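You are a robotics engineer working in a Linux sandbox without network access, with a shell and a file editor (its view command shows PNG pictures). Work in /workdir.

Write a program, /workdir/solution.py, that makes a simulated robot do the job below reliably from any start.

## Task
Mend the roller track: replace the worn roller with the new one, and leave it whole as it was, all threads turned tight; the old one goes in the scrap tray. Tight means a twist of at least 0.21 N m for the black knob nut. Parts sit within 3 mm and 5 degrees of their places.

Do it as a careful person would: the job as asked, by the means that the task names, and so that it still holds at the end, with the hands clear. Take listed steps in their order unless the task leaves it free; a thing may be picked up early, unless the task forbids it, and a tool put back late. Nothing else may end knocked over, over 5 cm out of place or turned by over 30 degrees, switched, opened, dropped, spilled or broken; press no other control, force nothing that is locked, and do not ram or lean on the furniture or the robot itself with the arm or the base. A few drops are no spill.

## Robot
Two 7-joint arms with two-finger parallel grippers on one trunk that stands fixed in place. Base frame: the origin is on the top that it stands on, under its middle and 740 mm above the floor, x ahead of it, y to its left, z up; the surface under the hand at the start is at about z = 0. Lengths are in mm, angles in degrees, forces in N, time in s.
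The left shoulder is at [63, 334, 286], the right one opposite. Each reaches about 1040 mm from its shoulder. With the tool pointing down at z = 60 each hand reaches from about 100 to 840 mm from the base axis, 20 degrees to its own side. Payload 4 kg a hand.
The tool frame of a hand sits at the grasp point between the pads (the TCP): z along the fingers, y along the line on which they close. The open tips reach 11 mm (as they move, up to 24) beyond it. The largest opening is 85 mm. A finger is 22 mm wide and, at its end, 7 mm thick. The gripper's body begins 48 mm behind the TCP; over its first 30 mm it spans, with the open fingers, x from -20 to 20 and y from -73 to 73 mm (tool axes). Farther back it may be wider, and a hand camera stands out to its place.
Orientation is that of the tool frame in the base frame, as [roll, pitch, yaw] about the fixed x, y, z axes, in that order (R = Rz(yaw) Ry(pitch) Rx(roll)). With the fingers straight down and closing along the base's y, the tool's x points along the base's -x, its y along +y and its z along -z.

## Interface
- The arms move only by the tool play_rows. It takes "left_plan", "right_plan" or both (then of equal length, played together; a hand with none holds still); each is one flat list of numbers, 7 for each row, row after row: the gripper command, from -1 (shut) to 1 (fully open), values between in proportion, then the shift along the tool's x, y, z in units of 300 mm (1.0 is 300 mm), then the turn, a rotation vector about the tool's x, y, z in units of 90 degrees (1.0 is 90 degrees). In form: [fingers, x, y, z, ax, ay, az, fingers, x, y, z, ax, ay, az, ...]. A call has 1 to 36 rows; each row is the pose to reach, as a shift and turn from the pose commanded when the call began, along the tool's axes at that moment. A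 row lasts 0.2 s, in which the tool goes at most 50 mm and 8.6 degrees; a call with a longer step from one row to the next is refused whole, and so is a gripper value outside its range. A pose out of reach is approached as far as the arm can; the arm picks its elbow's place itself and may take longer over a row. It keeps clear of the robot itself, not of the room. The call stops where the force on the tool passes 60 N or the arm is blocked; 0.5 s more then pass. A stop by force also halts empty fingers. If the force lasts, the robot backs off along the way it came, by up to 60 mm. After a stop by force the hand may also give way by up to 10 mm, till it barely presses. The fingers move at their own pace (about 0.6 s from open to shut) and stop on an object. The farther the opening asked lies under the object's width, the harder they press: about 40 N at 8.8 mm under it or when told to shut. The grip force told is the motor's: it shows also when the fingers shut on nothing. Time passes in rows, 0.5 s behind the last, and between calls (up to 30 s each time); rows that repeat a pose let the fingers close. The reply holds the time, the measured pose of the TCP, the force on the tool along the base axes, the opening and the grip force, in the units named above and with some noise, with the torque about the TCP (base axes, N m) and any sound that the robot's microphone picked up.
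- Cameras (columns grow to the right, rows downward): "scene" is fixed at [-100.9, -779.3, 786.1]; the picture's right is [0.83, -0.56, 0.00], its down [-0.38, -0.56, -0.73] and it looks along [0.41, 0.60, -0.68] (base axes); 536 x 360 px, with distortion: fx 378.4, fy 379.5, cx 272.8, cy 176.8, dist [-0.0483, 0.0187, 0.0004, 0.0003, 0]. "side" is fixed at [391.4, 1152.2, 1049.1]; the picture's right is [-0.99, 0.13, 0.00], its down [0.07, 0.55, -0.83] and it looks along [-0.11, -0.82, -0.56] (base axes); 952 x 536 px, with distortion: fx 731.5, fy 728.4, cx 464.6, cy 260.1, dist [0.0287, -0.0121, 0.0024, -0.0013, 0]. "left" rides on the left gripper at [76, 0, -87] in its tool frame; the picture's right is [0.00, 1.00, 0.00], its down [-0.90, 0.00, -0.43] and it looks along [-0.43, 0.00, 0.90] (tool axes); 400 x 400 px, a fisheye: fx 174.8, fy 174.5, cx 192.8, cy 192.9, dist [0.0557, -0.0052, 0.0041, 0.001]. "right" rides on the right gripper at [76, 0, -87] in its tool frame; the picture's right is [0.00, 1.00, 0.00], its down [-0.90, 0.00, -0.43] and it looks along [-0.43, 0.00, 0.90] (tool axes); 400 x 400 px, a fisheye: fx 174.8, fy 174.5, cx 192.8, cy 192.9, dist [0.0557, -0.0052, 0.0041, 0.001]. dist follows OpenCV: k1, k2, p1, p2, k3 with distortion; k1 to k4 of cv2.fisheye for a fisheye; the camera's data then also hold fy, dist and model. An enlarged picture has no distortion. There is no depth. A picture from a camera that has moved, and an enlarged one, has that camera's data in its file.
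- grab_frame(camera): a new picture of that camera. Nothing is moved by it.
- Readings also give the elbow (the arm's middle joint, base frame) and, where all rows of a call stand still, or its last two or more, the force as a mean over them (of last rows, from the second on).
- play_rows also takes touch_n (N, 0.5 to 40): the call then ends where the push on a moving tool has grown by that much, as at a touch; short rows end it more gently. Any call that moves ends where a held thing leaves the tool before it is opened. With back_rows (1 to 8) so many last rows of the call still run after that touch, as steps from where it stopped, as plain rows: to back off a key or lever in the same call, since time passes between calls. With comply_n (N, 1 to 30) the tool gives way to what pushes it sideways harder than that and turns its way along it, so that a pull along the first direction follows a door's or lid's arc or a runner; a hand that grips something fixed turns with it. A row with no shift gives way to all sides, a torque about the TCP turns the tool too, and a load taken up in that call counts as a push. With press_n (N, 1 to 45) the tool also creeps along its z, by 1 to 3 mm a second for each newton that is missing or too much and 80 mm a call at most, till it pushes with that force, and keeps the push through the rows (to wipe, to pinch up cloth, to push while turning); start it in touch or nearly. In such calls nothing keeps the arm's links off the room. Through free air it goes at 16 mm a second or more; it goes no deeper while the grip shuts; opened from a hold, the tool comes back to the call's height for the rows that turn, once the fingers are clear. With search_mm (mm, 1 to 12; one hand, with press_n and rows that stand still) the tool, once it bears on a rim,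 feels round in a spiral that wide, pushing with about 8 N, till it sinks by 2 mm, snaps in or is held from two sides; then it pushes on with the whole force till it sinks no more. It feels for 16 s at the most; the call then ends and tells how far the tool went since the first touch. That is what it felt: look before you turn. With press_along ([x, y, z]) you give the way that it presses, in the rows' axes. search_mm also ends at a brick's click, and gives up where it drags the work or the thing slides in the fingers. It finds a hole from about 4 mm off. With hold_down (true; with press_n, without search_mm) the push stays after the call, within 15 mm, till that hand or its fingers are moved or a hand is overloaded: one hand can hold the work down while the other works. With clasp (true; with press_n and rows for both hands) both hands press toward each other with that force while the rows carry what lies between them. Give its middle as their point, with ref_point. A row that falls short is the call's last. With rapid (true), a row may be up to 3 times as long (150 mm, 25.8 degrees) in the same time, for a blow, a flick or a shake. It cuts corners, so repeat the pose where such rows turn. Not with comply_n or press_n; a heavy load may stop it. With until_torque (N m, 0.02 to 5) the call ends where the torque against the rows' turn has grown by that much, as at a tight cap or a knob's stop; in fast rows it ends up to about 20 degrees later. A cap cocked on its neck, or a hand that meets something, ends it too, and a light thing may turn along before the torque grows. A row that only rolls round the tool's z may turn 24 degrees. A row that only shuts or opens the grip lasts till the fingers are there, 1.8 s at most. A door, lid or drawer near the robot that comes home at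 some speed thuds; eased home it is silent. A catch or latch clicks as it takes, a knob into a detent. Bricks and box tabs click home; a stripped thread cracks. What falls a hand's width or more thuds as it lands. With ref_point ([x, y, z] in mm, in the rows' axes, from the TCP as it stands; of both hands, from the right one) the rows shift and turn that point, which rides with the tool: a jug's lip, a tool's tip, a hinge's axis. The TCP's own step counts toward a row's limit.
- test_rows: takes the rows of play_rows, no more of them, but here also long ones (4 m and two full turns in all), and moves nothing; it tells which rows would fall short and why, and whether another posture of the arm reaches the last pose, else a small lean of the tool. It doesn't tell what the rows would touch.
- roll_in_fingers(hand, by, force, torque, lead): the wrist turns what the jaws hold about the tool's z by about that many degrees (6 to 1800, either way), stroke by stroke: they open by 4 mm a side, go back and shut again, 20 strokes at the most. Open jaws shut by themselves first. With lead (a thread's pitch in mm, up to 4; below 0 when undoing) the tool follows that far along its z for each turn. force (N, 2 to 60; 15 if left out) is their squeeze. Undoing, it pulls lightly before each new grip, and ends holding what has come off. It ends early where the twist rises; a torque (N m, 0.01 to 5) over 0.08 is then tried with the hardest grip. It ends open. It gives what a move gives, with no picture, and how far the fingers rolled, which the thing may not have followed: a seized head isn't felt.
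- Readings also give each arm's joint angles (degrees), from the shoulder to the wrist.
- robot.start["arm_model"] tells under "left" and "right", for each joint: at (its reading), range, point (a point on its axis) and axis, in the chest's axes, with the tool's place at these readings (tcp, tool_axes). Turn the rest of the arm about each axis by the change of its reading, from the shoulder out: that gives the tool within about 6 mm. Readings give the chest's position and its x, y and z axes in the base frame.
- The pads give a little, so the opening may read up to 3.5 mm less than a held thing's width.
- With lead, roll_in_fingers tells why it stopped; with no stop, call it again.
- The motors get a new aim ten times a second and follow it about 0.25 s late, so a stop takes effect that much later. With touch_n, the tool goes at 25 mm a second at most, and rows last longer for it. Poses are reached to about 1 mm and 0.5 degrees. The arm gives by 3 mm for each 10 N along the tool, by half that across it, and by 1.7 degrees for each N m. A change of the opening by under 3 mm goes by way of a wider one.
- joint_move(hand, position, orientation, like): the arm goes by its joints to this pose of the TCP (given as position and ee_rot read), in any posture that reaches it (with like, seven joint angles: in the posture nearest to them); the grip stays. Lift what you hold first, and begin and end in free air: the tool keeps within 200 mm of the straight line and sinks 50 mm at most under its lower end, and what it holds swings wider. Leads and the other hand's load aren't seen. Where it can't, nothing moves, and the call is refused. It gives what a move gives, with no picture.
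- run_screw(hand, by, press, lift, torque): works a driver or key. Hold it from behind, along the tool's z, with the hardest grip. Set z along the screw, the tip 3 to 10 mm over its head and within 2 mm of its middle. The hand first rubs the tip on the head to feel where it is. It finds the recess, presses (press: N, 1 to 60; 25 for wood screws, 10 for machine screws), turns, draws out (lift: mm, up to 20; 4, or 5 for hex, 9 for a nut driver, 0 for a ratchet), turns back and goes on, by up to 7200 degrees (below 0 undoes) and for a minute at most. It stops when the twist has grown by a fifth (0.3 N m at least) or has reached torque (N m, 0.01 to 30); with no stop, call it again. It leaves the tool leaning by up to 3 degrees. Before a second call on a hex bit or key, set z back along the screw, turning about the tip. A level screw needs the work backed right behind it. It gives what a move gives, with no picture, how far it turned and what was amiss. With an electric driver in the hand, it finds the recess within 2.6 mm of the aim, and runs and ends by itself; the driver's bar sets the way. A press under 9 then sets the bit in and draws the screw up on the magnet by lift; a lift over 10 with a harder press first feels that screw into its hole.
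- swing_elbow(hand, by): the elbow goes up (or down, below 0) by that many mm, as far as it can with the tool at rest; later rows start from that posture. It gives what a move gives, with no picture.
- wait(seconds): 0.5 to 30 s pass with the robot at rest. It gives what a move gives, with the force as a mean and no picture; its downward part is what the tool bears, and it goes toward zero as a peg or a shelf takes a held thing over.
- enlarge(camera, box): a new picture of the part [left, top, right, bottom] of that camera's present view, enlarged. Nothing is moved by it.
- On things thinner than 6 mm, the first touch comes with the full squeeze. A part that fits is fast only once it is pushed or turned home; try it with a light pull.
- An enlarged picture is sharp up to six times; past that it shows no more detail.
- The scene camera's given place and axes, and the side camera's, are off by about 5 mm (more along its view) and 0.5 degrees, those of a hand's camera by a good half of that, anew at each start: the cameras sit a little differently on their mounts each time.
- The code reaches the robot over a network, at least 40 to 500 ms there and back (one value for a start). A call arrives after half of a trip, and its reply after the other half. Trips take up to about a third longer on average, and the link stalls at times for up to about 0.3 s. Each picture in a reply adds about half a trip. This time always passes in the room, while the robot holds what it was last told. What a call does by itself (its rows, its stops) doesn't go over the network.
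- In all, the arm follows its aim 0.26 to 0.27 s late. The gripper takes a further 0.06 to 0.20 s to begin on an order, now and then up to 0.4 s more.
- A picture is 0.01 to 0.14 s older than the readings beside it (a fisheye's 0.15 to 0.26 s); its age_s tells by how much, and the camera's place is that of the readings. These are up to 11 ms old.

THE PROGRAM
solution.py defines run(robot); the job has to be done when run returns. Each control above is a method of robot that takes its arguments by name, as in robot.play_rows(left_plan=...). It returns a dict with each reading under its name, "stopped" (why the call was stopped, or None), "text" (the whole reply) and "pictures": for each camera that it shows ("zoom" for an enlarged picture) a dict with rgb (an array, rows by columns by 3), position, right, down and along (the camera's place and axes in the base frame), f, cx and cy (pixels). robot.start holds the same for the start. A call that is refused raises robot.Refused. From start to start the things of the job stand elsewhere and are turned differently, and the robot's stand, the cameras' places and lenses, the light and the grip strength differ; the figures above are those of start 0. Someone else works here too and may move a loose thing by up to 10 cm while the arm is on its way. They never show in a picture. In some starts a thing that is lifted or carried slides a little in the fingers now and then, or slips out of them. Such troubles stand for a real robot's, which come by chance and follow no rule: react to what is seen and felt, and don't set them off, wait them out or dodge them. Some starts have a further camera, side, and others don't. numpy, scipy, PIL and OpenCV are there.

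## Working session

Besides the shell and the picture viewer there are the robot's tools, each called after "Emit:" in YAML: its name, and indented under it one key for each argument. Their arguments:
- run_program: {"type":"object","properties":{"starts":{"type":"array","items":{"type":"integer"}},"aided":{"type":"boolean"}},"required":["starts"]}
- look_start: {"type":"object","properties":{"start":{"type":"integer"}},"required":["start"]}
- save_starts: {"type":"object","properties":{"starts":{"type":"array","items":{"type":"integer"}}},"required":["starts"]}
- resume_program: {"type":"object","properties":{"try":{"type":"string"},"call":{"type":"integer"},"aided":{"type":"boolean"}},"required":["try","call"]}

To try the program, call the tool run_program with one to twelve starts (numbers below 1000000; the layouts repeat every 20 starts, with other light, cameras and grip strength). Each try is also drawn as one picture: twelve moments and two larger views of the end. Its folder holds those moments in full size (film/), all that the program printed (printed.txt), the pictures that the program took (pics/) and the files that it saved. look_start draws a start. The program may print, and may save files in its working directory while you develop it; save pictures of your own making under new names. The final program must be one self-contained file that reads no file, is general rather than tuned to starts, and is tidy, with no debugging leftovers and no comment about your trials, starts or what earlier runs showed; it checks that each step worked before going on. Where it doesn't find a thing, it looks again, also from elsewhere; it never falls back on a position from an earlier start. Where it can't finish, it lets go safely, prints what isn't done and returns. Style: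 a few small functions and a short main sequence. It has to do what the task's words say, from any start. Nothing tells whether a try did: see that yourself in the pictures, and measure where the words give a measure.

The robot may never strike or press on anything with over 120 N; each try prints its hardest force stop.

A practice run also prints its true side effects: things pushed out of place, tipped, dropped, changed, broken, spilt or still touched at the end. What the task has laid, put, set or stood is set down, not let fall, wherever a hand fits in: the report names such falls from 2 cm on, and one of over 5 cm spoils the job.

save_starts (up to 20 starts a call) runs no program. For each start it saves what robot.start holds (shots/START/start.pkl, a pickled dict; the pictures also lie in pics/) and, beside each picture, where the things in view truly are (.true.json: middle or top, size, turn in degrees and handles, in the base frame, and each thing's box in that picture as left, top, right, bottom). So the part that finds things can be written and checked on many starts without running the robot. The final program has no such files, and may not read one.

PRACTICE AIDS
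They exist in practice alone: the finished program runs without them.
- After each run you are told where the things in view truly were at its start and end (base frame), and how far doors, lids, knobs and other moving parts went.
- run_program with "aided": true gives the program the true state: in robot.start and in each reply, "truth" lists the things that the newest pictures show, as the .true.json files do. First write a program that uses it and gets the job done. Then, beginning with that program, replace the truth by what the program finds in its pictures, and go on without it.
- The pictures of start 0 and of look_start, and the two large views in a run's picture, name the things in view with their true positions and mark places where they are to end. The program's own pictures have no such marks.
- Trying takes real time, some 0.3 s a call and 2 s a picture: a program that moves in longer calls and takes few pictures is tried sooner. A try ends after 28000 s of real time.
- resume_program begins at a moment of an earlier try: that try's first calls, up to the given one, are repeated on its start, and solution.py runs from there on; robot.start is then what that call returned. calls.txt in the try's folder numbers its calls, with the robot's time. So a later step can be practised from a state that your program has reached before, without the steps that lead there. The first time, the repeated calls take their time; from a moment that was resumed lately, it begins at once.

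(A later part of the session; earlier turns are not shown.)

```bash
cd /workdir; ls; ls runs | tail -20; wc -l dev/src/*; cat dev/src/a_geometry.py dev/src/b_vision.py
```

```text
dev
pics
runs
shots
solution.py
start0
013_start15
013_start2
013_start4
013_start5
013_start7
014_start0
014_start14
014_start9
015_start0
015_start1
015_start12
015_start13
015_start14
015_start18
015_start19
015_start2
015_start3
015_start4
015_start7
015_start9
   72 dev/src/a_geometry.py
  179 dev/src/b_vision.py
   34 dev/src/c_room.py
  132 dev/src/d_arm.py
  396 dev/src/e_job.py
  133 dev/src/motion0.py
   65 dev/src/z_debug.py
 1011 total
"""Mend the roller track: knobs and rails off, worn roller into the tray, new roller in, rails and knobs back on.

Lengths are in mm and angles in degrees. A pose is a 4 x 4 matrix in the base frame. A part's own frame sits at
its middle, with x along its length and z up.
"""
import itertools
from dataclasses import dataclass
from typing import Callable

import cv2
import numpy as np
from scipy.optimize import least_squares
from scipy.spatial.transform import Rotation


class Unfinished(Exception):
    """A step could not be done."""


# ---------------------------------------------------------------- geometry

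inverse = np.linalg.inv


def frame(position=(0, 0, 0), yaw=0.0, pitch=0.0, roll=0.0):
    pose = np.eye(4)
    pose[:3, :3] = Rotation.from_euler("ZYX", [yaw, pitch, roll], degrees=True).as_matrix()
    pose[:3, 3] = position
    return pose


def motion(vector):
    """The pose given by a shift and a rotation vector."""
    pose = np.eye(4)
    pose[:3, :3] = Rotation.from_rotvec(vector[3:], degrees=True).as_matrix()
    pose[:3, 3] = vector[:3]
    return pose


def vector_of(pose):
    return np.r_[pose[:3, 3], Rotation.from_matrix(pose[:3, :3]).as_rotvec(degrees=True)]


def apply(pose, points):
    return np.asarray(points, float) @ pose[:3, :3].T + pose[:3, 3]


def raised(pose, height):
    return frame((0, 0, height)) @ pose


def yaw_of(pose):
    return np.degrees(np.arctan2(pose[1, 0], pose[0, 0]))


def distance(a, b):
    return np.linalg.norm(a[:3, 3] - b[:3, 3])


def wrap(angle):
    return (angle + 180) % 360 - 180


def box(length, width, height, y=0):
    return np.array(list(itertools.product((-0.5, 0.5), repeat=3))) * (length, width, height) + (0, y, 0)


def cylinder(length, diameter):
    """Corner points of a cylinder along x."""
    turns = np.linspace(0, 2 * np.pi, 24, endpoint=False)
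    return np.array([(x, np.cos(a), np.sin(a)) for x in (-1, 1) for a in turns]) * (length, diameter, diameter) / 2


# ---------------------------------------------------------------- the things, as drawn on the leaflet

def ramp(value, zero, one):
    return np.clip((value - zero) / (one - zero), 0, 1)


def chroma(rgb):
    """Log ratios of red and of blue to green, which hardly change with the light."""
    light = np.log(rgb + 4.0)
    return light[..., 0] - light[..., 1], light[..., 2] - light[..., 1]


def yellow(rgb):
    r, b = chroma(rgb)
    return ramp(b, -0.22, -0.42) * ramp(r, 0.55, 0.4)


def blue(rgb):
    return ramp(chroma(rgb)[1], 0.32, 0.45)


def red(rgb):
    r, b = chroma(rgb)
    return ramp(r, 0.25, 0.4) * ramp(b, -0.5, -0.35)


def dull(rgb):
    r, b = chroma(rgb)
    return ramp(r, -0.28, -0.16) * ramp(abs(b), 0.4, 0.28) * ramp(rgb.max(axis=-1), 150, 110)


@dataclass
class Kind:
    solids: list                # corner points of the convex pieces that show in the kind's colour
    colour: Callable
    depth: float = 0.0          # how far below its middle the fingertips reach when they grip it

    @property
    def size(self):
        return np.ptp(np.vstack(self.solids), axis=0)


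RAIL_Y, RAIL_Z, KNOB_Z, ROLLER_Z = 68.0, 54.0, 69.5, 36.0
SLOTS = np.arange(-125, 126, 50)
TRACK = Kind([box(320, 18, 16, y) for y in (-RAIL_Y, RAIL_Y)], yellow)
RAIL = Kind([box(320, 18, 16)], yellow, depth=4)
KNOB = Kind([cylinder(15, 28)[:, ::-1]], dull, depth=5)
ROLLER = Kind([cylinder(116, 28)], blue, depth=8)
WORN = Kind(ROLLER.solids, dull, depth=8)
TRAY = Kind([box(180, 110, 4)], red)


# ---------------------------------------------------------------- seeing

CELL = 4
GRID = np.dstack(np.meshgrid(np.arange(-200.0, 800, CELL), np.arange(-1100.0, 1100, CELL), indexing="ij"))


def grid_at(z):
    return np.dstack([GRID, np.full(GRID.shape[:2], z)])


class View:
    """A picture with its camera."""

    def __init__(self, picture, correction=np.eye(4)):
        self.lens, self.rgb = picture, picture["rgb"].astype(np.float32)
        axes = Rotation.from_matrix(np.column_stack([picture[axis] for axis in ("right", "down", "along")]))
        self.pose = motion(np.r_[picture["position"], axes.as_rotvec(degrees=True)]) @ correction

    def project(self, points):
        """Pixels of points in the base frame, and whether the camera has a free view that way."""
        x, y, z = np.moveaxis(apply(inverse(self.pose), points), -1, 0)
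        k, off_axis = self.lens["dist"], np.hypot(x, y) + 1e-9
        angle = np.arctan2(off_axis, z)
        if self.lens.get("model") == "fisheye":
            scale = angle * np.polyval([*k[::-1], 1], angle ** 2) / off_axis
            seen = angle < 1.05
        else:
            z = np.maximum(z, 1.0)
            scale = np.polyval([k[1], k[0], 1], (off_axis / z) ** 2) / z
            seen = angle < 0.75
        pixels = np.stack([self.lens["cx"] + self.lens["f"] * x * scale,
                           self.lens["cy"] + self.lens["fy"] * y * scale], axis=-1)
        return pixels, seen & ((pixels > 1) & (pixels < np.array(self.rgb.shape[1::-1]) - 2)).all(axis=-1)

    def sample(self, pixels):
        return cv2.remap(self.rgb, pixels.astype(np.float32), None, cv2.INTER_LINEAR)

    def from_above(self, z):
        """The colours on the table's grid at height z, and the cells that the picture shows."""
        pixels, seen = self.project(grid_at(z))
        if self.lens.get("model") == "fisheye":
            across, down = np.moveaxis((pixels - (self.lens["cx"], self.lens["cy"])) / self.lens["f"], -1, 0)
            seen &= (down < 0.04) | (abs(across) > 0.3 + 1.2 * down)        # the rest is behind the gripper
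        return self.sample(pixels), seen


def outline(view, kind, pose):
    """Points along the silhouette of a thing and the way it runs there, in the thing's frame."""
    points, ways = [], []
    for solid in kind.solids:
        rays = apply(pose, solid) - view.pose[:3, 3]
        flat = rays[:, :2] / np.maximum(-rays[:, 2:], 1.0)
        corners = solid[cv2.convexHull(flat.astype(np.float32), returnPoints=False).ravel()]
        for a, b in zip(corners, np.roll(corners, -1, axis=0)):
            length = np.linalg.norm(b - a)
            count = int(np.clip(length / 2, 1, 40))
            points += [a + (b - a) * (k + 0.5) / count for k in range(count)]
            ways += [(b - a) / length] * count
    return np.array(points), np.array(ways)


def edges(view, kind, pose, reach):
    """Looks across the expected silhouette, reach pixels each way, for the place where the thing's colour ends."""
    points, ways = outline(view, kind, pose)
    pixels, seen = view.project(apply(pose, points))
    normals = (view.project(apply(pose, points + 0.5 * ways))[0] - pixels)[:, ::-1] * (-1, 1)
    normals /= np.linalg.norm(normals, axis=1, keepdims=True) + 1e-9
    steps = np.arange(-reach - 2, reach + 2.1, 0.5)
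    profile = view.sample(pixels[:, None] + steps[:, None] * normals[:, None])
    inside = kind.colour(profile)
    slope = np.linalg.norm(profile[:, 5:-3] - profile[:, 3:-5], axis=2)
    gate, steps = inside[:, :-8] * (1 - inside[:, 8:]), steps[4:-4]
    peak = steps[np.argmax(slope * gate * np.exp(-(steps / reach) ** 2), axis=1)]
    near = np.abs(steps - peak[:, None]) <= 1.5
    weights = slope ** 2 * near + 1e-6
    offsets = (weights * steps).sum(axis=1) / weights.sum(axis=1)
    found = seen & ((gate * near).max(axis=1) > 0.4)
    return points[found], normals[found], (pixels + offsets[:, None] * normals)[found], seen.sum()


def fit(views, kind, pose, spread, mount_spread=(0,) * 6):
    """Lays a thing's silhouette onto the pictures.

    The spreads tell how far the thing's pose and the camera's mounting may be off (shift, then turn). Gives the
    pose, the correction to the camera, and the share of the silhouette that the pictures bear out.
    """
    spreads = np.r_[spread, mount_spread].astype(float)
    free, values = spreads > 0, np.zeros(np.count_nonzero(spreads))
    cameras = [view.pose for view in views]

    def settle(values):
        change = np.zeros(12)
        change[free] = values * spreads[free]
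        for view, camera in zip(views, cameras):
            view.pose = camera @ motion(change[6:])
        return pose @ motion(change[:6]), motion(change[6:])

    def misfit(values, matches):
        placed = settle(values)[0]
        return np.concatenate([((view.project(apply(placed, points))[0] - pixels) * normals).sum(axis=1)
                               for view, (points, normals, pixels, _) in zip(views, matches)])

    for reach in (12, 12, 8, 5, 3, 3):
        matches = [edges(view, kind, settle(values)[0], reach) for view in views]
        values = least_squares(lambda v: np.r_[misfit(v, matches), v], values, loss="soft_l1", f_scale=reach / 8,
                               max_nfev=12).x
    support = (np.abs(misfit(values, matches)) < 1.2).sum() / max(sum(match[3] for match in matches), 30)
    return (*settle(values), support)


def candidates(views, kind, z):
    """Level poses at height z where the pictures show a patch of the kind's colour and shape, best first."""
    layers = [view.from_above(z) for view in views]
    evidence = np.max([kind.colour(rgb) * seen for rgb, seen in layers], axis=0).astype(np.float32)
    yaws, scores, half = np.arange(0, 180, 4), [], int(kind.size[0] / CELL / 1.6) + 8
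    for yaw in yaws:
        shape = np.zeros((2 * half + 1,) * 2, np.uint8)
        for solid in kind.solids:
            corners = (apply(frame(yaw=yaw), solid)[:, 1::-1] / CELL + half) * 16
            cv2.fillConvexPoly(shape, cv2.convexHull(corners.astype(np.int32)), 1, shift=4)
        ring = cv2.dilate(shape, np.ones((11, 11))) - cv2.dilate(shape, np.ones((5, 5)))
        scores.append(cv2.filter2D(evidence, -1, shape / shape.sum() - ring / ring.sum()))
    best, turn = np.max(scores, axis=0), np.argmax(scores, axis=0)
    peaks = np.argwhere((best == cv2.dilate(best, np.ones((9, 9)))) & (best > 0.45))
    return [frame((*GRID[i, j], z), yaws[turn[i, j]]) for i, j in sorted(peaks, key=lambda p: -best[tuple(p)])]
```

```bash
cd /workdir; cat dev/src/c_room.py dev/src/d_arm.py
```

```text
class Room:
    """How high things stand on the table, to find free places and clear ways."""

    def __init__(self, views, track):
        along, across, _ = np.moveaxis(abs(apply(inverse(track), grid_at(0))), -1, 0)
        beyond = apply(inverse(track), grid_at(0))[..., 1] - 95
        layers = [(np.dstack(chroma(rgb)), seen) for rgb, seen in (view.from_above(0) for view in views)]
        beside = (along < 400) & (across > 85) & (across < 200) & (beyond < 0)
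        table = np.median(np.vstack([tint[seen & beside] for tint, seen in layers]), axis=0)
        bare = [seen & (np.linalg.norm(tint - table, axis=2) < 0.4 * np.linalg.norm(table)) for tint, seen in layers]
        taken = cv2.medianBlur(np.uint8(~np.any(bare, axis=0)), 3)
        leaflet = cv2.morphologyEx(taken & (beyond > 0), cv2.MORPH_OPEN, np.ones((25, 25)))
        x, y = np.moveaxis(GRID, -1, 0)
        self.top = np.max([np.where(taken, np.where(along < 470, 50, 120), -50),
                           np.where((along < 165) & (across < 82), 78, -50),
                           np.where(leaflet, np.minimum(1.4 * beyond, 270), -50),
                           np.where((x < 82) & (abs(y) < 35), 105, -50),                    # the robot's bracket,
                           np.where(np.hypot(x, y) < 52, 400, -50),                         # its pole
                           np.where(np.hypot(x - 60, abs(y) - 330) < 50, 400, -50)], axis=0)    # and its arms' feet
        self.widened = {}

    def clear(self, points, radii, margin):
        """Which of these balls stay above the things on the table and margin mm away from them."""
        cells = np.clip(np.round((points[..., :2] - GRID[0, 0]) / CELL).astype(int), 0, np.array(self.top.shape) - 1)
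        tops = np.zeros(points.shape[:-1])
        for k, radius in enumerate(radii):
            size = 2 * round((radius + margin) / CELL) + 1
            if size not in self.widened:
                disc = cv2.getStructuringElement(cv2.MORPH_ELLIPSE, (size, size))
                self.widened[size] = cv2.dilate(self.top.astype(np.float32), disc)
            tops[..., k] = self.widened[size][cells[..., k, 0], cells[..., k, 1]]
        return points[..., 2] - radii > tops


# ---------------------------------------------------------------- the arm

DOWN = frame(roll=180)
WRIST = (0, 0, -310)
OPEN, SHUT = 38.0, 0.0
HAND = np.array([(0, -23, 13, 11), (0, 23, 13, 11), (0, -33, -22, 16), (0, 33, -22, 16), (0, -36, -62, 20),
                 (0, 36, -62, 20), (76, 0, -90, 22), (-58, 0, -95, 24), (0, 0, -120, 46), (0, 0, -200, 46),
                 (0, 0, -280, 46)], float)     # balls (x, y, z, radius) that fill the hand


def grip(kind, heading=0.0, lean=0.0, offset=0.0):
    """The tool's pose in a part's frame: the camera toward heading, the wrist leaning that way."""
    slant = np.sin(np.radians(lean))
    tips = frame((offset - 10 * slant, 0, 11 * abs(slant) - kind.depth), pitch=lean)
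    return frame(yaw=heading) @ tips @ frame((0, 0, 23.5)) @ DOWN


class Arm:
    """One arm. Rows count from the pose last commanded, which no reading tells, so it is followed here as aim."""

    def __init__(self, robot, side):
        self.robot, self.side, self.reading = robot, side, robot.start
        self.shoulder = np.array([60, 330 if side == "left" else -330, 285.0])
        self.aim, self.checks, self.opening = self.pose, 1, 85.0
        self.correction = np.eye(4)

    def read(self, name):
        return np.array(self.reading[f"{self.side}_{name}"], float)

    @property
    def pose(self):
        return frame(self.read("position"), *self.read("ee_rot")[::-1])

    def look(self):
        return View(self.robot.grab_frame(camera=self.side)["pictures"][self.side], self.correction)

    def azimuth(self, point):
        return np.degrees(np.arctan2(point[..., 1] - self.shoulder[1], point[..., 0] - self.shoulder[0]))

    def wrist_fits(self, wrists, heading):
        """Whether the elbow and the last joint are well inside their ranges."""
        span = np.linalg.norm(wrists - self.shoulder, axis=-1)
        return (span > 248) & (span < 715) & (abs(wrap(heading - self.azimuth(wrists))) < 150)

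    def comfortable(self, *poses):
        return all(self.wrist_fits(apply(pose, WRIST), yaw_of(pose)) for pose in poses)

    def coordinates(self, pose):
        """Position, heading, lean and tilt, with the heading counted the way the last joint can turn."""
        angles = Rotation.from_matrix((pose @ DOWN)[:3, :3]).as_euler("ZYX", degrees=True)
        outward = self.azimuth(apply(pose, WRIST))
        return np.r_[pose[:3, 3], outward + wrap(angles[0] - outward), angles[1:]]

    def way(self, *corners, step=35):
        """Poses, one for each row, that lead from the first corner through the others."""
        poses = []
        for a, b in itertools.pairwise(map(self.coordinates, corners)):
            count = int(max(np.linalg.norm((b - a)[:3]) / step, abs(b - a)[3:].sum() / 8)) + 1
            poses += [frame(c[:3], *c[3:]) @ DOWN for c in np.linspace(a, b, count + 1)[1:]]
        return poses

    def plan(self, poses, openings):
        rows, turn = [], np.zeros(3)
        for pose, opening in zip(poses, openings):
            shift, short = np.split(vector_of(inverse(self.aim) @ pose), 2)
            long = short * (1 - 360 / max(np.linalg.norm(short), 1e-6))
            turn = min(short, long, key=lambda option: np.linalg.norm(option - turn))
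            rows.append([opening / 42.5 - 1, *shift / 300, *turn / 90])
        return {f"{self.side}_plan": np.round(rows, 6).ravel().tolist()}

    def reaches(self, poses):
        poses = poses[::-(len(poses) // 36 + 1)][::-1]
        return "every row is in reach" in self.robot.test_rows(**self.plan(poses, [self.opening] * 36))["text"]

    def follow(self, poses, openings=None, **options):
        """Plays the poses as rows. Gives False if something stopped the arm."""
        openings = openings or [self.opening] * len(poses)
        for k in range(0, len(poses), 36):
            self.reading = self.robot.play_rows(**self.plan(poses[k:k + 36], openings[k:]), **options)
            self.aim, self.opening = poses[k:k + 36][-1], openings[k:k + 36][-1]
            if self.reading["stopped"] or "press_n" in options:
                self.aim, self.checks = self.pose, 1
                return not self.reading["stopped"]
        return True

    def glide(self, poses):
        """Follows poses through free air, and lets the reading at the end trim the aim."""
        arrived = self.follow(poses + poses[-1:])
        if not arrived or distance(self.aim, self.pose) > 8:
            self.aim, self.checks = self.pose, 1
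            raise Unfinished("the arm did not get where it was sent")
        self.checks = min(self.checks + 1, 6)
        self.aim = self.aim @ motion(vector_of(inverse(self.aim) @ self.pose) / self.checks)

    def move(self, goal, step=35):
        self.glide(self.way(self.aim, goal, step=step))

    def feel(self, goal, force, step=5):
        """Moves slowly and stops at a touch. Gives False if there was one."""
        return self.follow(self.way(self.aim, goal, step=step), touch_n=force)

    def feel_for_hole(self):
        down = (self.aim[:3, :3].T @ (0, 0, -1)).tolist()
        self.follow([self.aim] * 3, press_n=8, search_mm=4, press_along=down)

    def fingers(self, opening):
        self.follow([self.aim], [opening])

    def holds(self, kind):
        return -5 < self.read("finger_gap") - kind.size[1] < 2.5

    def twist(self, centre, count):
        """The torque against tightening about the upright axis through centre, as a mean of several readings."""
        torques = []
        for _ in range(count):
            self.reading = self.robot.wait(seconds=0.5)
            lever = (self.read("position") - centre) / 1000
            torques.append((self.read("ft_torque") + np.cross(lever, self.read("contact_force")))[2])
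        return np.mean(torques)

    def unfold(self, pose):
        """Rises, then goes by the joints to a pose, with the elbow up."""
        self.follow([raised(self.aim, z) for z in np.linspace(0, max(380 - self.aim[2, 3], 0), 6)], [OPEN] * 6)
        sign = 1 if self.side == "right" else -1
        outward, heading = self.azimuth(pose[:3, 3]), self.coordinates(pose)[3]
        self.reading = self.robot.joint_move(
            hand=self.side, position=pose[:3, 3].tolist(),
            orientation=Rotation.from_matrix(pose[:3, :3]).as_euler("xyz", degrees=True).tolist(),
            like=[sign * outward, 10, 0, 95, 0, 75, sign * (heading - outward)])
        self.aim, self.checks = pose, 6
```

```bash
cd /workdir; cat dev/src/e_job.py; cat dev/src/z_debug.py; cat dev/build.sh
```

```text
# ---------------------------------------------------------------- handling the parts

CARRY_Z = 100.0         # the height of a carried part's middle: just above the knobs
THREAD = 6.0            # how far a knob stands above its seat where its thread begins
TIGHT = 0.33            # N m; well above the 0.21 asked for


@dataclass(eq=False)
class Part:
    name: str
    kind: Kind
    pose: np.ndarray
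    home: np.ndarray = None     # its place in the track
    seated: bool = True         # whether it is there now
    turns: float = 0.0          # degrees that a knob took to come off


def holds_for(kind):
    """Ways to hold a part, with what each costs: upright and in the middle is best."""
    if kind is KNOB:
        ways = itertools.product(range(0, 360, 45), (0, 15, 25, 32), (0,))
    elif kind is RAIL:
        ways = itertools.product((0, 180), (0, 15, 25, 32, 37), (0, 50))
    else:
        ways = itertools.product((0, 180), (0, 12, 20, -12), (0,))
    return [(6 * abs(lean) + 4 * offset, grip(kind, heading, lean, offset)) for heading, lean, offset in ways]


def symmetries(kind):
    """Turns that leave a part looking the same, with what each costs. A rail goes back the way round it was."""
    if kind is KNOB:
        return [(0, frame(yaw=yaw)) for yaw in range(0, 360, 45)]
    if kind is RAIL:
        return [(0, frame())]
    return [(10 * abs(roll), frame(yaw=yaw, roll=roll)) for yaw in (0, 180) for roll in (0, -20, 20)]


def balls(kind, hold):
    """Balls in the tool's frame that fill the hand and the part in it."""
    length, width, _ = kind.size
    spine = apply(inverse(hold), np.outer(np.linspace(-1, 1, 11), ((length - width) / 2 + 12 * (width > 20), 0, 0)))
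    return np.vstack([HAND, np.c_[spine, np.full(11, width / 2)]])


def above(pose, hold):
    """The tool's pose at carrying height over a part's pose."""
    return raised(pose, max(CARRY_Z - pose[2, 3], 20)) @ hold


def sweep(start, centre, angles):
    """Poses that turn a grip about the upright axis through centre. An upright hand only has to roll."""
    if start[2, 2] < -0.999:
        return [start @ frame(yaw=-angle) for angle in angles]
    return [frame(centre, angle) @ frame(-centre) @ start for angle in angles]


def steps(first, last, step):
    return np.linspace(first, last, int(abs(last - first) / step) + 2)[1:]


class Bench:
    """The working arm and what it knows of the things on the table."""

    def __init__(self, arm, track):
        self.arm, self.track, self.room, self.parts, self.tray = arm, track, None, [], None

    # ---- getting about

    def route(self, start, goal, shape=HAND):
        """A way for the hand that is in reach and keeps clear of things, or None."""
        (x0, y0, z0), (x1, y1, z1) = start[:3, 3], goal[:3, 3]
        z = max(z0, z1)
        ends = frame((0, 0, z - z0)) @ start, frame((0, 0, z - z1)) @ goal
        for via in ([], [(x1, y0)], [(x0, y1)], [(self.track[0, 3] + 50, y) for y in (y0, y1)]):
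            corners = [frame((x - x1, y - y1, 0)) @ ends[1] for x, y in via]
            poses = self.arm.way(start, ends[0], *corners, ends[1], goal, step=30)
            inner = [pose for pose in poses if min(distance(pose, end) for end in (start, *ends, goal)) > 35]
            if self.arm.comfortable(*poses) and (self.room is None or not inner or self.room.clear(
                    np.array([apply(pose, shape[:, :3]) for pose in inner]), shape[:, 3], 8).all()):
                return poses
        return None

    def travel(self, goal):
        """Takes the empty hand to a pose, high above the table if there is no low way."""
        start = self.arm.aim
        high = [raised(pose, max(260 - pose[2, 3], 0)) for pose in (start, goal)]
        self.arm.glide(self.route(start, goal) or self.arm.way(start, *high, goal))

    def viewpoint(self, along, across, z, turn=0.0):
        """An upright pose over a point given in the track's frame, drawn into the arm's easy reach."""
        offset = (apply(self.track, (along, across, 0)) - self.arm.shoulder)[:2]
        offset *= np.clip(np.linalg.norm(offset), 215, 560) / np.linalg.norm(offset)
        position = np.r_[self.arm.shoulder[:2] + offset, z]
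        return frame(position, self.arm.azimuth(position) + turn) @ DOWN

    def views_from(self, viewpoints):
        views = []
        for pose in viewpoints:
            self.travel(pose)
            views.append(self.arm.look())
        return views

    def survey(self, wide=False):
        """Looks over the table, from nearby or also from farther out, and maps what stands on it."""
        spots = [(-230, 0, 300), (0, -20, 300), (230, 0, 300)]
        if wide:
            spots += [(400, -60, 330, -60), (100, 60, 330, 70), (-100, 60, 330, -70), (-400, -60, 330, 60)]
        viewpoints = [self.viewpoint(*spot) for spot in spots]
        if not wide and distance(viewpoints[-1], self.arm.aim) < distance(viewpoints[0], self.arm.aim):
            viewpoints.reverse()
        views = self.views_from(viewpoints)
        self.room = Room(views, self.track)
        return views

    # ---- finding things

    def calibrate(self):
        """Finds the track exactly, and with it how the hand's camera really sits. Gives a view from above."""
        views = self.views_from([self.viewpoint(0, -15, z, turn) for z, turn in
                                 ((300, 0), (165, -90), (165, 90), (165, 0))])
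        self.track, self.arm.correction, support = fit(views, TRACK, self.track, (20, 20, 0.3, 0, 0, 5),
                                                       (4, 4, 4, 0.4, 0.4, 0.4))
        if support < 0.5:
            raise Unfinished("the track's rails could not be made out")
        return views[-1]

    def search(self, kind, near=None):
        """Looks over the table for a loose thing, the likeliest or the nearest to where it was. Gives its pose."""
        others = [part.pose for part in self.parts if part.kind is kind and part.pose is not near]
        z, spread = (33, (8, 8, 0, 0, 0, 8)) if kind is TRAY else (kind.size[2] * 0.7, (8, 8, 12, 0, 2, 8))
        for wide in (False, True):
            views = self.survey(wide)
            found = [pose for pose in candidates(views, kind, z)[:20]
                     if all(np.hypot(*(pose - other)[:2, 3]) > 22 for other in others)]
            for guess in found if near is None else sorted(found, key=lambda pose: distance(pose, near)):
                if near is not None and abs(wrap(yaw_of(guess) - yaw_of(near))) > 90:
                    guess = guess @ frame(yaw=180)
                pose, _, support = fit(views, kind, guess, spread)
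                if support > 0.35:
                    return pose
        return None

    def measure(self, kind, guess, spread):
        """Fits a thing in a new picture from where the hand is. Gives its pose, or None if it is not there."""
        pose, _, support = fit([self.arm.look()], kind, guess, spread)
        return pose if support > 0.4 else None

    # ---- planning

    def free_spots(self, part, hold):
        """Poses on the bare table for a part held in this way, nearest first."""
        level = frame((0, 0, part.kind.size[2] / 2), yaw_of(part.pose))
        shape, tool = balls(part.kind, hold), level @ hold
        spots = grid_at(0)[::3, ::3].reshape(-1, 3)
        spots = spots[self.arm.wrist_fits(spots + apply(tool, WRIST), yaw_of(tool))]
        spots = spots[apply(inverse(self.track), spots)[:, 1] < RAIL_Y + 10]
        for margin, cost in ((22, 0), (8, 300)):
            free = spots[self.room.clear(spots[:, None] + apply(tool, shape[:, :3]), shape[:, 3], margin).all(axis=1)]
            free = free[np.argsort(np.linalg.norm(free - part.pose[:3, 3], axis=1))]
            yield from ((cost, frame(spot) @ level) for spot in free[np.r_[0:4, 4:400:12][np.r_[0:4, 4:400:12] < len(free)]])

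    def choose(self, part, places, holds):
        """The plainest way to take a part to one of the places: its pose as gripped, the hold and the place."""
        options = []
        for cost, hold in holds:
            sources = [(extra, part.pose @ turn) for extra, turn in symmetries(part.kind)
                       if self.arm.comfortable(part.pose @ turn @ hold)]
            for fee, target in places(part, hold) if sources else ():
                if self.arm.comfortable(target @ hold):
                    options += [(cost + extra + fee + self.effort(source @ hold, target @ hold), source, hold, target)
                                for extra, source in sources]
        for _, source, hold, target in sorted(options, key=lambda option: option[0]):
            start = above(source, hold)
            poses = self.route(start, above(target, hold), balls(part.kind, hold))
            if poses and self.arm.reaches(self.arm.way(self.arm.aim, raised(start, 120), step=150)
                                          + [source @ hold, start, *poses, target @ hold]):
                return source, hold, target
        raise Unfinished(f"there is no way to move the {part.name}")

    def effort(self, pick, place):
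        twisted = [abs(wrap(yaw_of(pose) - self.arm.azimuth(pose[:3, 3]))) for pose in (pick, place)]
        return distance(pick, place) + abs(wrap(yaw_of(pick) - yaw_of(place))) + sum(twisted) / 2

    def strokes(self, knob):
        """The grip in the middle of a stroke on a knob's stud, its lean, and half of the stroke's angle."""
        outward = self.arm.azimuth(knob.home[:3, 3]) - yaw_of(knob.home)
        for lean in (0, 10, 15, 20, 25, 30, 35):
            poses = {angle: knob.home @ grip(KNOB, outward + angle, lean) for angle in range(-140, 141, 10)}
            half = min([abs(angle) - 10 for angle, pose in poses.items() if not self.arm.comfortable(pose)]
                       + [70 if lean else 140])
            there = self.arm.way(self.arm.aim, raised(poses[0], 120), step=150)
            if half >= 60 and self.arm.reaches(there + [poses[a] for a in (*range(0, half + 1, 10), 0, -half)]):
                return poses[0], lean, half
        raise Unfinished(f"the {knob.name} is out of reach")

    # ---- gripping and letting go

    def grasp(self, part, pick):
        """Goes down onto a part and shuts the fingers. Gives whether they hold it."""
        self.arm.feel(pick, force=6)
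        if distance(self.arm.pose, pick) < 3.5:
            self.arm.fingers(SHUT)
            if self.arm.holds(part.kind):
                return True
        self.let_go()
        return False

    def let_go(self):
        self.arm.fingers(OPEN)
        self.arm.move(raised(self.arm.aim, max(125 - self.arm.aim[2, 3], 30)), step=20)

    def pick_up(self, part, source, hold):
        """Takes a last look at a loose part, grips it and lifts it. Gives whether it is in the hand."""
        self.travel(above(source, hold))
        if not part.seated:
            seen = self.measure(part.kind, part.pose, (10, 10, 0, 0, 0, 0 if part.kind is KNOB else 10))
            if seen is None:
                part.pose = self.search(part.kind, part.pose)
                if part.pose is None:
                    raise Unfinished(f"the {part.name} was not found")
                return False
            source, moved, part.pose = seen @ inverse(part.pose) @ source, distance(seen, part.pose), seen
            if moved > 12:
                return False
            self.arm.move(above(source, hold))
        if not self.grasp(part, source @ hold):
            part.seated = False
            return False
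        return self.lift(part, above(source, hold))

    def lift(self, part, goal):
        part.seated = False
        if self.arm.feel(goal, force=20) and self.arm.holds(part.kind):
            return True
        self.let_go()
        return False

    def deliver(self, part, hold, target, snug):
        """Carries the held part to target and sets it down. Gives whether it got there."""
        arm, goal = self.arm, above(target, hold)
        arm.glide(self.route(arm.aim, goal, balls(part.kind, hold)) or arm.way(arm.aim, goal, step=25))
        for attempt in range(3):
            part.pose = arm.pose @ inverse(hold)
            if not arm.holds(part.kind):
                break
            seen = self.measure(part.kind, part.pose, (5, 0.3, 5, 0, 5, 0.3))
            if seen is not None and part.kind is not KNOB and attempt:
                hold = inverse(seen) @ arm.pose
            if self.lower(part, hold, target, snug):
                part.pose = target
                self.let_go()
                return True
            arm.move(above(target, hold), step=15)
        self.let_go()
        return False

    def lower(self, part, hold, target, snug):
        """Lowers the held part till it rests; if it is to fit snugly and sits on a rim, feels for the hole."""
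        arm = self.arm
        arm.move(above(target, hold))
        arm.feel(raised(target, -5) @ hold, force=4, step=3)
        for _ in range(3 if snug else 0):
            if arm.holds(part.kind) and (arm.pose - target @ hold)[2, 3] > 4:
                arm.feel_for_hole()
        return arm.holds(part.kind) and (arm.pose - target @ hold)[2, 3] < 4

    def bring(self, part, places, snug=False):
        """Moves a part to one of the places, and starts over if it is lost or misses on the way."""
        for _ in range(8):
            source, hold, target = self.choose(part, places, holds_for(part.kind))
            if self.pick_up(part, source, hold) and self.deliver(part, hold, target, snug):
                return
        raise Unfinished(f"the {part.name} could not be moved")

    # ---- the steps of the job

    def set_aside(self, part):
        self.survey()
        self.bring(part, self.free_spots)

    def unscrew(self, knob):
        """Turns a knob, stroke by stroke, till a light pull lifts it, and sets it on the table."""
        self.survey()
        arm, centre = self.arm, knob.home[:3, 3]
        middle, lean, half = self.strokes(knob)
        holds = [(0, grip(KNOB, heading, lean)) for heading in range(0, 360, 45)]
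        _, hold, target = self.choose(knob, self.free_spots, holds)
        start, step = sweep(middle, centre, [-half])[0], 8.4 if lean else 23.5
        self.travel(raised(start, CARRY_Z - KNOB_Z))
        if not self.grasp(knob, start):
            raise Unfinished(f"the {knob.name} could not be gripped")
        while knob.turns < 360 * 2 * THREAD:
            turn = [start, *sweep(start, centre, steps(0, 2 * half, step))]
            back = turn[::-1] if knob.turns else []
            arm.follow(back + turn + [raised(turn[-1], 5)] * 2, [OPEN] * len(back) + [SHUT] * (len(turn) + 2))
            knob.turns += 2 * half
            if (arm.aim - arm.pose)[2, 3] < 2 and arm.holds(KNOB):
                break
            start = raised(start, 2 * half / 360)
        else:
            raise Unfinished(f"the {knob.name} did not come off")
        if not (self.lift(knob, raised(arm.aim, CARRY_Z - KNOB_Z - THREAD - 5))
                and self.deliver(knob, hold, target, snug=False)):
            self.bring(knob, self.free_spots)

    def scrap(self, part):
        self.bring(part, lambda *_: [(0, raised(self.tray, 18 - self.tray[2, 3]))])

    def put_back(self, part):
        """Seats a rail or the new roller in the track and checks that it lies there."""
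        for _ in range(3):
            self.bring(part, lambda *_: [(0, part.home)], snug=True)
            seen = self.measure(part.kind, part.home, (5, 5, 0, 0, 0, 3))
            if seen is not None and distance(seen, part.home) < 3:
                part.seated = True
                return
        raise Unfinished(f"the {part.name} does not sit in its place")

    def screw_on(self, knob):
        """Sets a knob on its stud, runs it down and feels its way up to the tightening torque."""
        self.bring(knob, lambda *_: [(0, raised(knob.home, THREAD))], snug=True)
        arm, centre = self.arm, knob.home[:3, 3]
        middle, lean, half = self.strokes(knob)
        turned, nudges = 0.0, 0
        self.travel(raised(sweep(middle, centre, [half])[0], CARRY_Z - KNOB_Z))
        while turned < knob.turns + 720:
            start = raised(sweep(middle, centre, [half])[0], max(THREAD - 0.5 - turned / 360, 0))
            if not self.grasp(knob, start):
                break
            angle = 0.0
            while angle < 2 * half - 6:
                near_seat = turned + 2 * half > knob.turns - 2 * half - 90
                step = 6 if near_seat or nudges else 8.4 if lean else 23.5
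                poses = sweep(start, centre, -steps(angle, angle + 5.9 if nudges else 2 * half, step))
                stopped = not arm.follow(poses, until_torque=0.3)
                angle = arm.coordinates(start)[3] - arm.coordinates(arm.pose)[3]
                twist = arm.twist(centre, 2) if nudges else 0
                if twist > TIGHT and arm.twist(centre, 4) > TIGHT - 0.03:
                    self.let_go()
                    if turned + angle < knob.turns - 2 * half - 360:
                        raise Unfinished(f"the {knob.name} jams on its thread")
                    knob.seated = True
                    return
                nudges = 4 if stopped or twist > 0.1 else max(nudges - 1, 0)
            turned += angle
            arm.follow([arm.aim, *sweep(start, centre, -steps(angle, 0, 8.4 if lean else 23.5))], [OPEN] * 99)
        raise Unfinished(f"the {knob.name} does not tighten")


# ---------------------------------------------------------------- the job

def set_up(robot):
    """Finds the track, parks the farther arm and takes stock of the parts with the nearer one."""
    found = candidates([View(picture) for picture in robot.start["pictures"].values()], TRACK, RAIL_Z + 4)
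    if not found:
        raise Unfinished("the track was not found")
    track = raised(found[0], -4)
    arm, other = sorted((Arm(robot, side) for side in ("left", "right")), key=lambda arm: abs(arm.shoulder[1] - track[1, 3]))
    if track[:2, 1] @ track[:2, 3] < 0:
        track = track @ frame(yaw=180)
    bench = Bench(arm, track)
    sign = np.sign(other.shoulder[1])
    other.unfold(frame((160, 680 * sign, 400), 75 * sign) @ DOWN)
    arm.unfold(bench.viewpoint(0, -15, 330))
    view = bench.calibrate()
    track = bench.track
    knobs, rails = [], []
    for name, y in (("near", -RAIL_Y), ("far", RAIL_Y)):
        home = track @ frame((0, y, KNOB_Z - RAIL_Z))
        knobs.append(Part(f"{name} knob", KNOB, home, home))
        home = track @ frame((0, y, 0))
        rails.append(Part(f"{name} rail", RAIL, home, home))
    slots = [track @ frame((x, 0, ROLLER_Z - RAIL_Z), 90) for x in SLOTS]
    tops = np.linspace((-45, 0, 10), (45, 0, 10), 20)
    blues = [blue(view.sample(view.project(apply(slot, tops))[0][None])).mean() for slot in slots]
    slot = slots[int(np.argmin(blues))]
    worn = Part("worn roller", WORN, slot, slot)
    bench.parts = [*knobs, *rails, worn, *(Part("roller", ROLLER, pose) for pose in slots if pose is not slot)]
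    new = Part("new roller", ROLLER, bench.search(ROLLER), slot, seated=False)
    bench.tray = bench.search(TRAY)
    bench.parts.append(new)
    return bench, knobs, rails, worn, new


def run(robot):
    bench, knobs, rails, worn, new = set_up(robot)
    for knob, rail in zip(knobs, rails):
        bench.unscrew(knob)
        bench.set_aside(rail)
    bench.scrap(worn)
    bench.put_back(new)
    for knob, rail in zip(knobs[::-1], rails[::-1]):
        bench.put_back(rail)
        bench.screw_on(knob)
    bench.travel(bench.viewpoint(0, 0, 300))

# ======================= DEV ONLY =======================
import pickle, functools, traceback
np.set_printoptions(precision=1, suppress=True, linewidth=200)
_S = dict(n=0, arm=None, truth=None, depth=0)
def _pp(p): return 'None' if p is None else str(np.r_[p[:3, 3], Rotation.from_matrix(p[:3, :3]).as_euler('ZYX', degrees=True)])
def _t(): return '%6.1f' % (_S['arm'].reading['time_s'] if _S['arm'] else 0)
def _look(self):
    r = self.robot.grab_frame(camera=self.side); _S['truth'] = r.get('truth'); _S['n'] += 1
    pickle.dump(dict(pic=r['pictures'][self.side], truth=r.get('truth'), corr=self.correction, tool=self.pose, gap=self.read('finger_gap')), open('v%03d.pkl' % _S['n'], 'wb'))
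    return View(r['pictures'][self.side], self.correction)
Arm.look = _look
_follow = Arm.follow
def _f(self, poses, openings=None, **o):
    _S['arm'] = self
    ok = _follow(self, poses, openings, **o); r = self.reading; n = self.side
    snd = [l for l in r['text'].split('\n') if 'sound' in l or 'hear' in l]
    if o or not ok or snd or VERBOSE:
        print(_t(), '   f', len(poses), list(o), self.coordinates(self.pose), 'lag', (poses[-1] - self.pose)[:3, 3], 'F', r[n + '_contact_force'], 'Tz', r[n + '_ft_torque'][2], 'gap', r[n + '_finger_gap'], (r['stopped'] or '')[:60], snd or '')
    return ok
Arm.follow = _f
VERBOSE = False
_fit = fit
def fit(views, kind, pose, spread, mount_spread=(0,) * 6):
    out = _fit(views, kind, pose, spread, mount_spread)
    names = {id(RAIL): 'guide rail', id(KNOB): 'black knob nut', id(ROLLER): 'roller', id(WORN): 'worn roller', id(TRAY): 'scrap tray'}
    T = [t for t in _S['truth'] or [] if t['name'] == names.get(id(kind)) and 'centre' in t]
    t = min(T, key=lambda t: np.linalg.norm(t['centre'] - out[0][:3, 3])) if T else None
    print(_t(), '  fit v%03d' % _S['n'], names.get(id(kind), 'track'), 'guess', _pp(pose), '->', _pp(out[0]), 'sup %.2f' % out[2], t and ('TRUE', t['centre'], t['yaw'], t['tilt']), vector_of(out[1]).round(2).tolist() if any(mount_spread) else '')
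    return out
def _trace(cls, name, show=None):
    f = getattr(cls, name)
    @functools.wraps(f)
    def g(self, *a, **k):
        label = a[0].name if a and isinstance(a[0], Part) else ''
        if show is None: print(_t(), '>', name, label)
        out = f(self, *a, **k)
        if show: print(_t(), ' ', name, label, show(self, a, out))
        return out
    setattr(cls, name, g)
for _n in ('unscrew', 'set_aside', 'scrap', 'put_back', 'screw_on', 'survey'): _trace(Bench, _n)
_trace(Bench, 'choose', lambda s, a, o: 'pick %s place %s target %s' % (s.arm.coordinates(o[0] @ o[1]), s.arm.coordinates(o[2] @ o[1]), _pp(o[2])))
_trace(Bench, 'strokes', lambda s, a, o: o[1:])
_trace(Bench, 'search', lambda s, a, o: _pp(o))
for _n in ('pick_up', 'deliver', 'lower', 'lift'): _trace(Bench, _n, lambda s, a, o: o)
_trace(Arm, 'twist', lambda s, a, o: '%.2f' % o)
_reaches = Arm.reaches
def _r(self, poses):
    ok = _reaches(self, poses)
    if not ok:
        q = poses[::-(len(poses) // 36 + 1)][::-1]
        print('     unreachable', self.coordinates(poses[-1]), len(q), self.robot.test_rows(**self.plan(q, [self.opening] * 36))['text'][:260].replace('\n', ' '))
    return ok
Arm.reaches = _r
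_lift = Bench.lift
def _l(self, part, goal):
    if part.kind is not KNOB: self.measure(part.kind, self.arm.pose @ inverse(self.arm.aim) @ (part.pose), (5, 0.3, 5, 0, 5, 0.3))
    return _lift(self, part, goal)
Bench.lift = _l
_run = run
def run(robot):
    try: _run(robot)
    except Exception: print(traceback.format_exc()[-900:]); msg = 'FAILED'
    else: msg = 'END'
    print(' ' * 2500 + msg)
#!/bin/bash
cd /workdir/dev/src
cat a_geometry.py b_vision.py c_room.py d_arm.py e_job.py > ../../solution.py
[ "$1" != final ] && cat z_debug.py >> ../../solution.py
python3 -c "import ast;ast.parse(open('/workdir/solution.py').read())" && wc -l ../../solution.py
```

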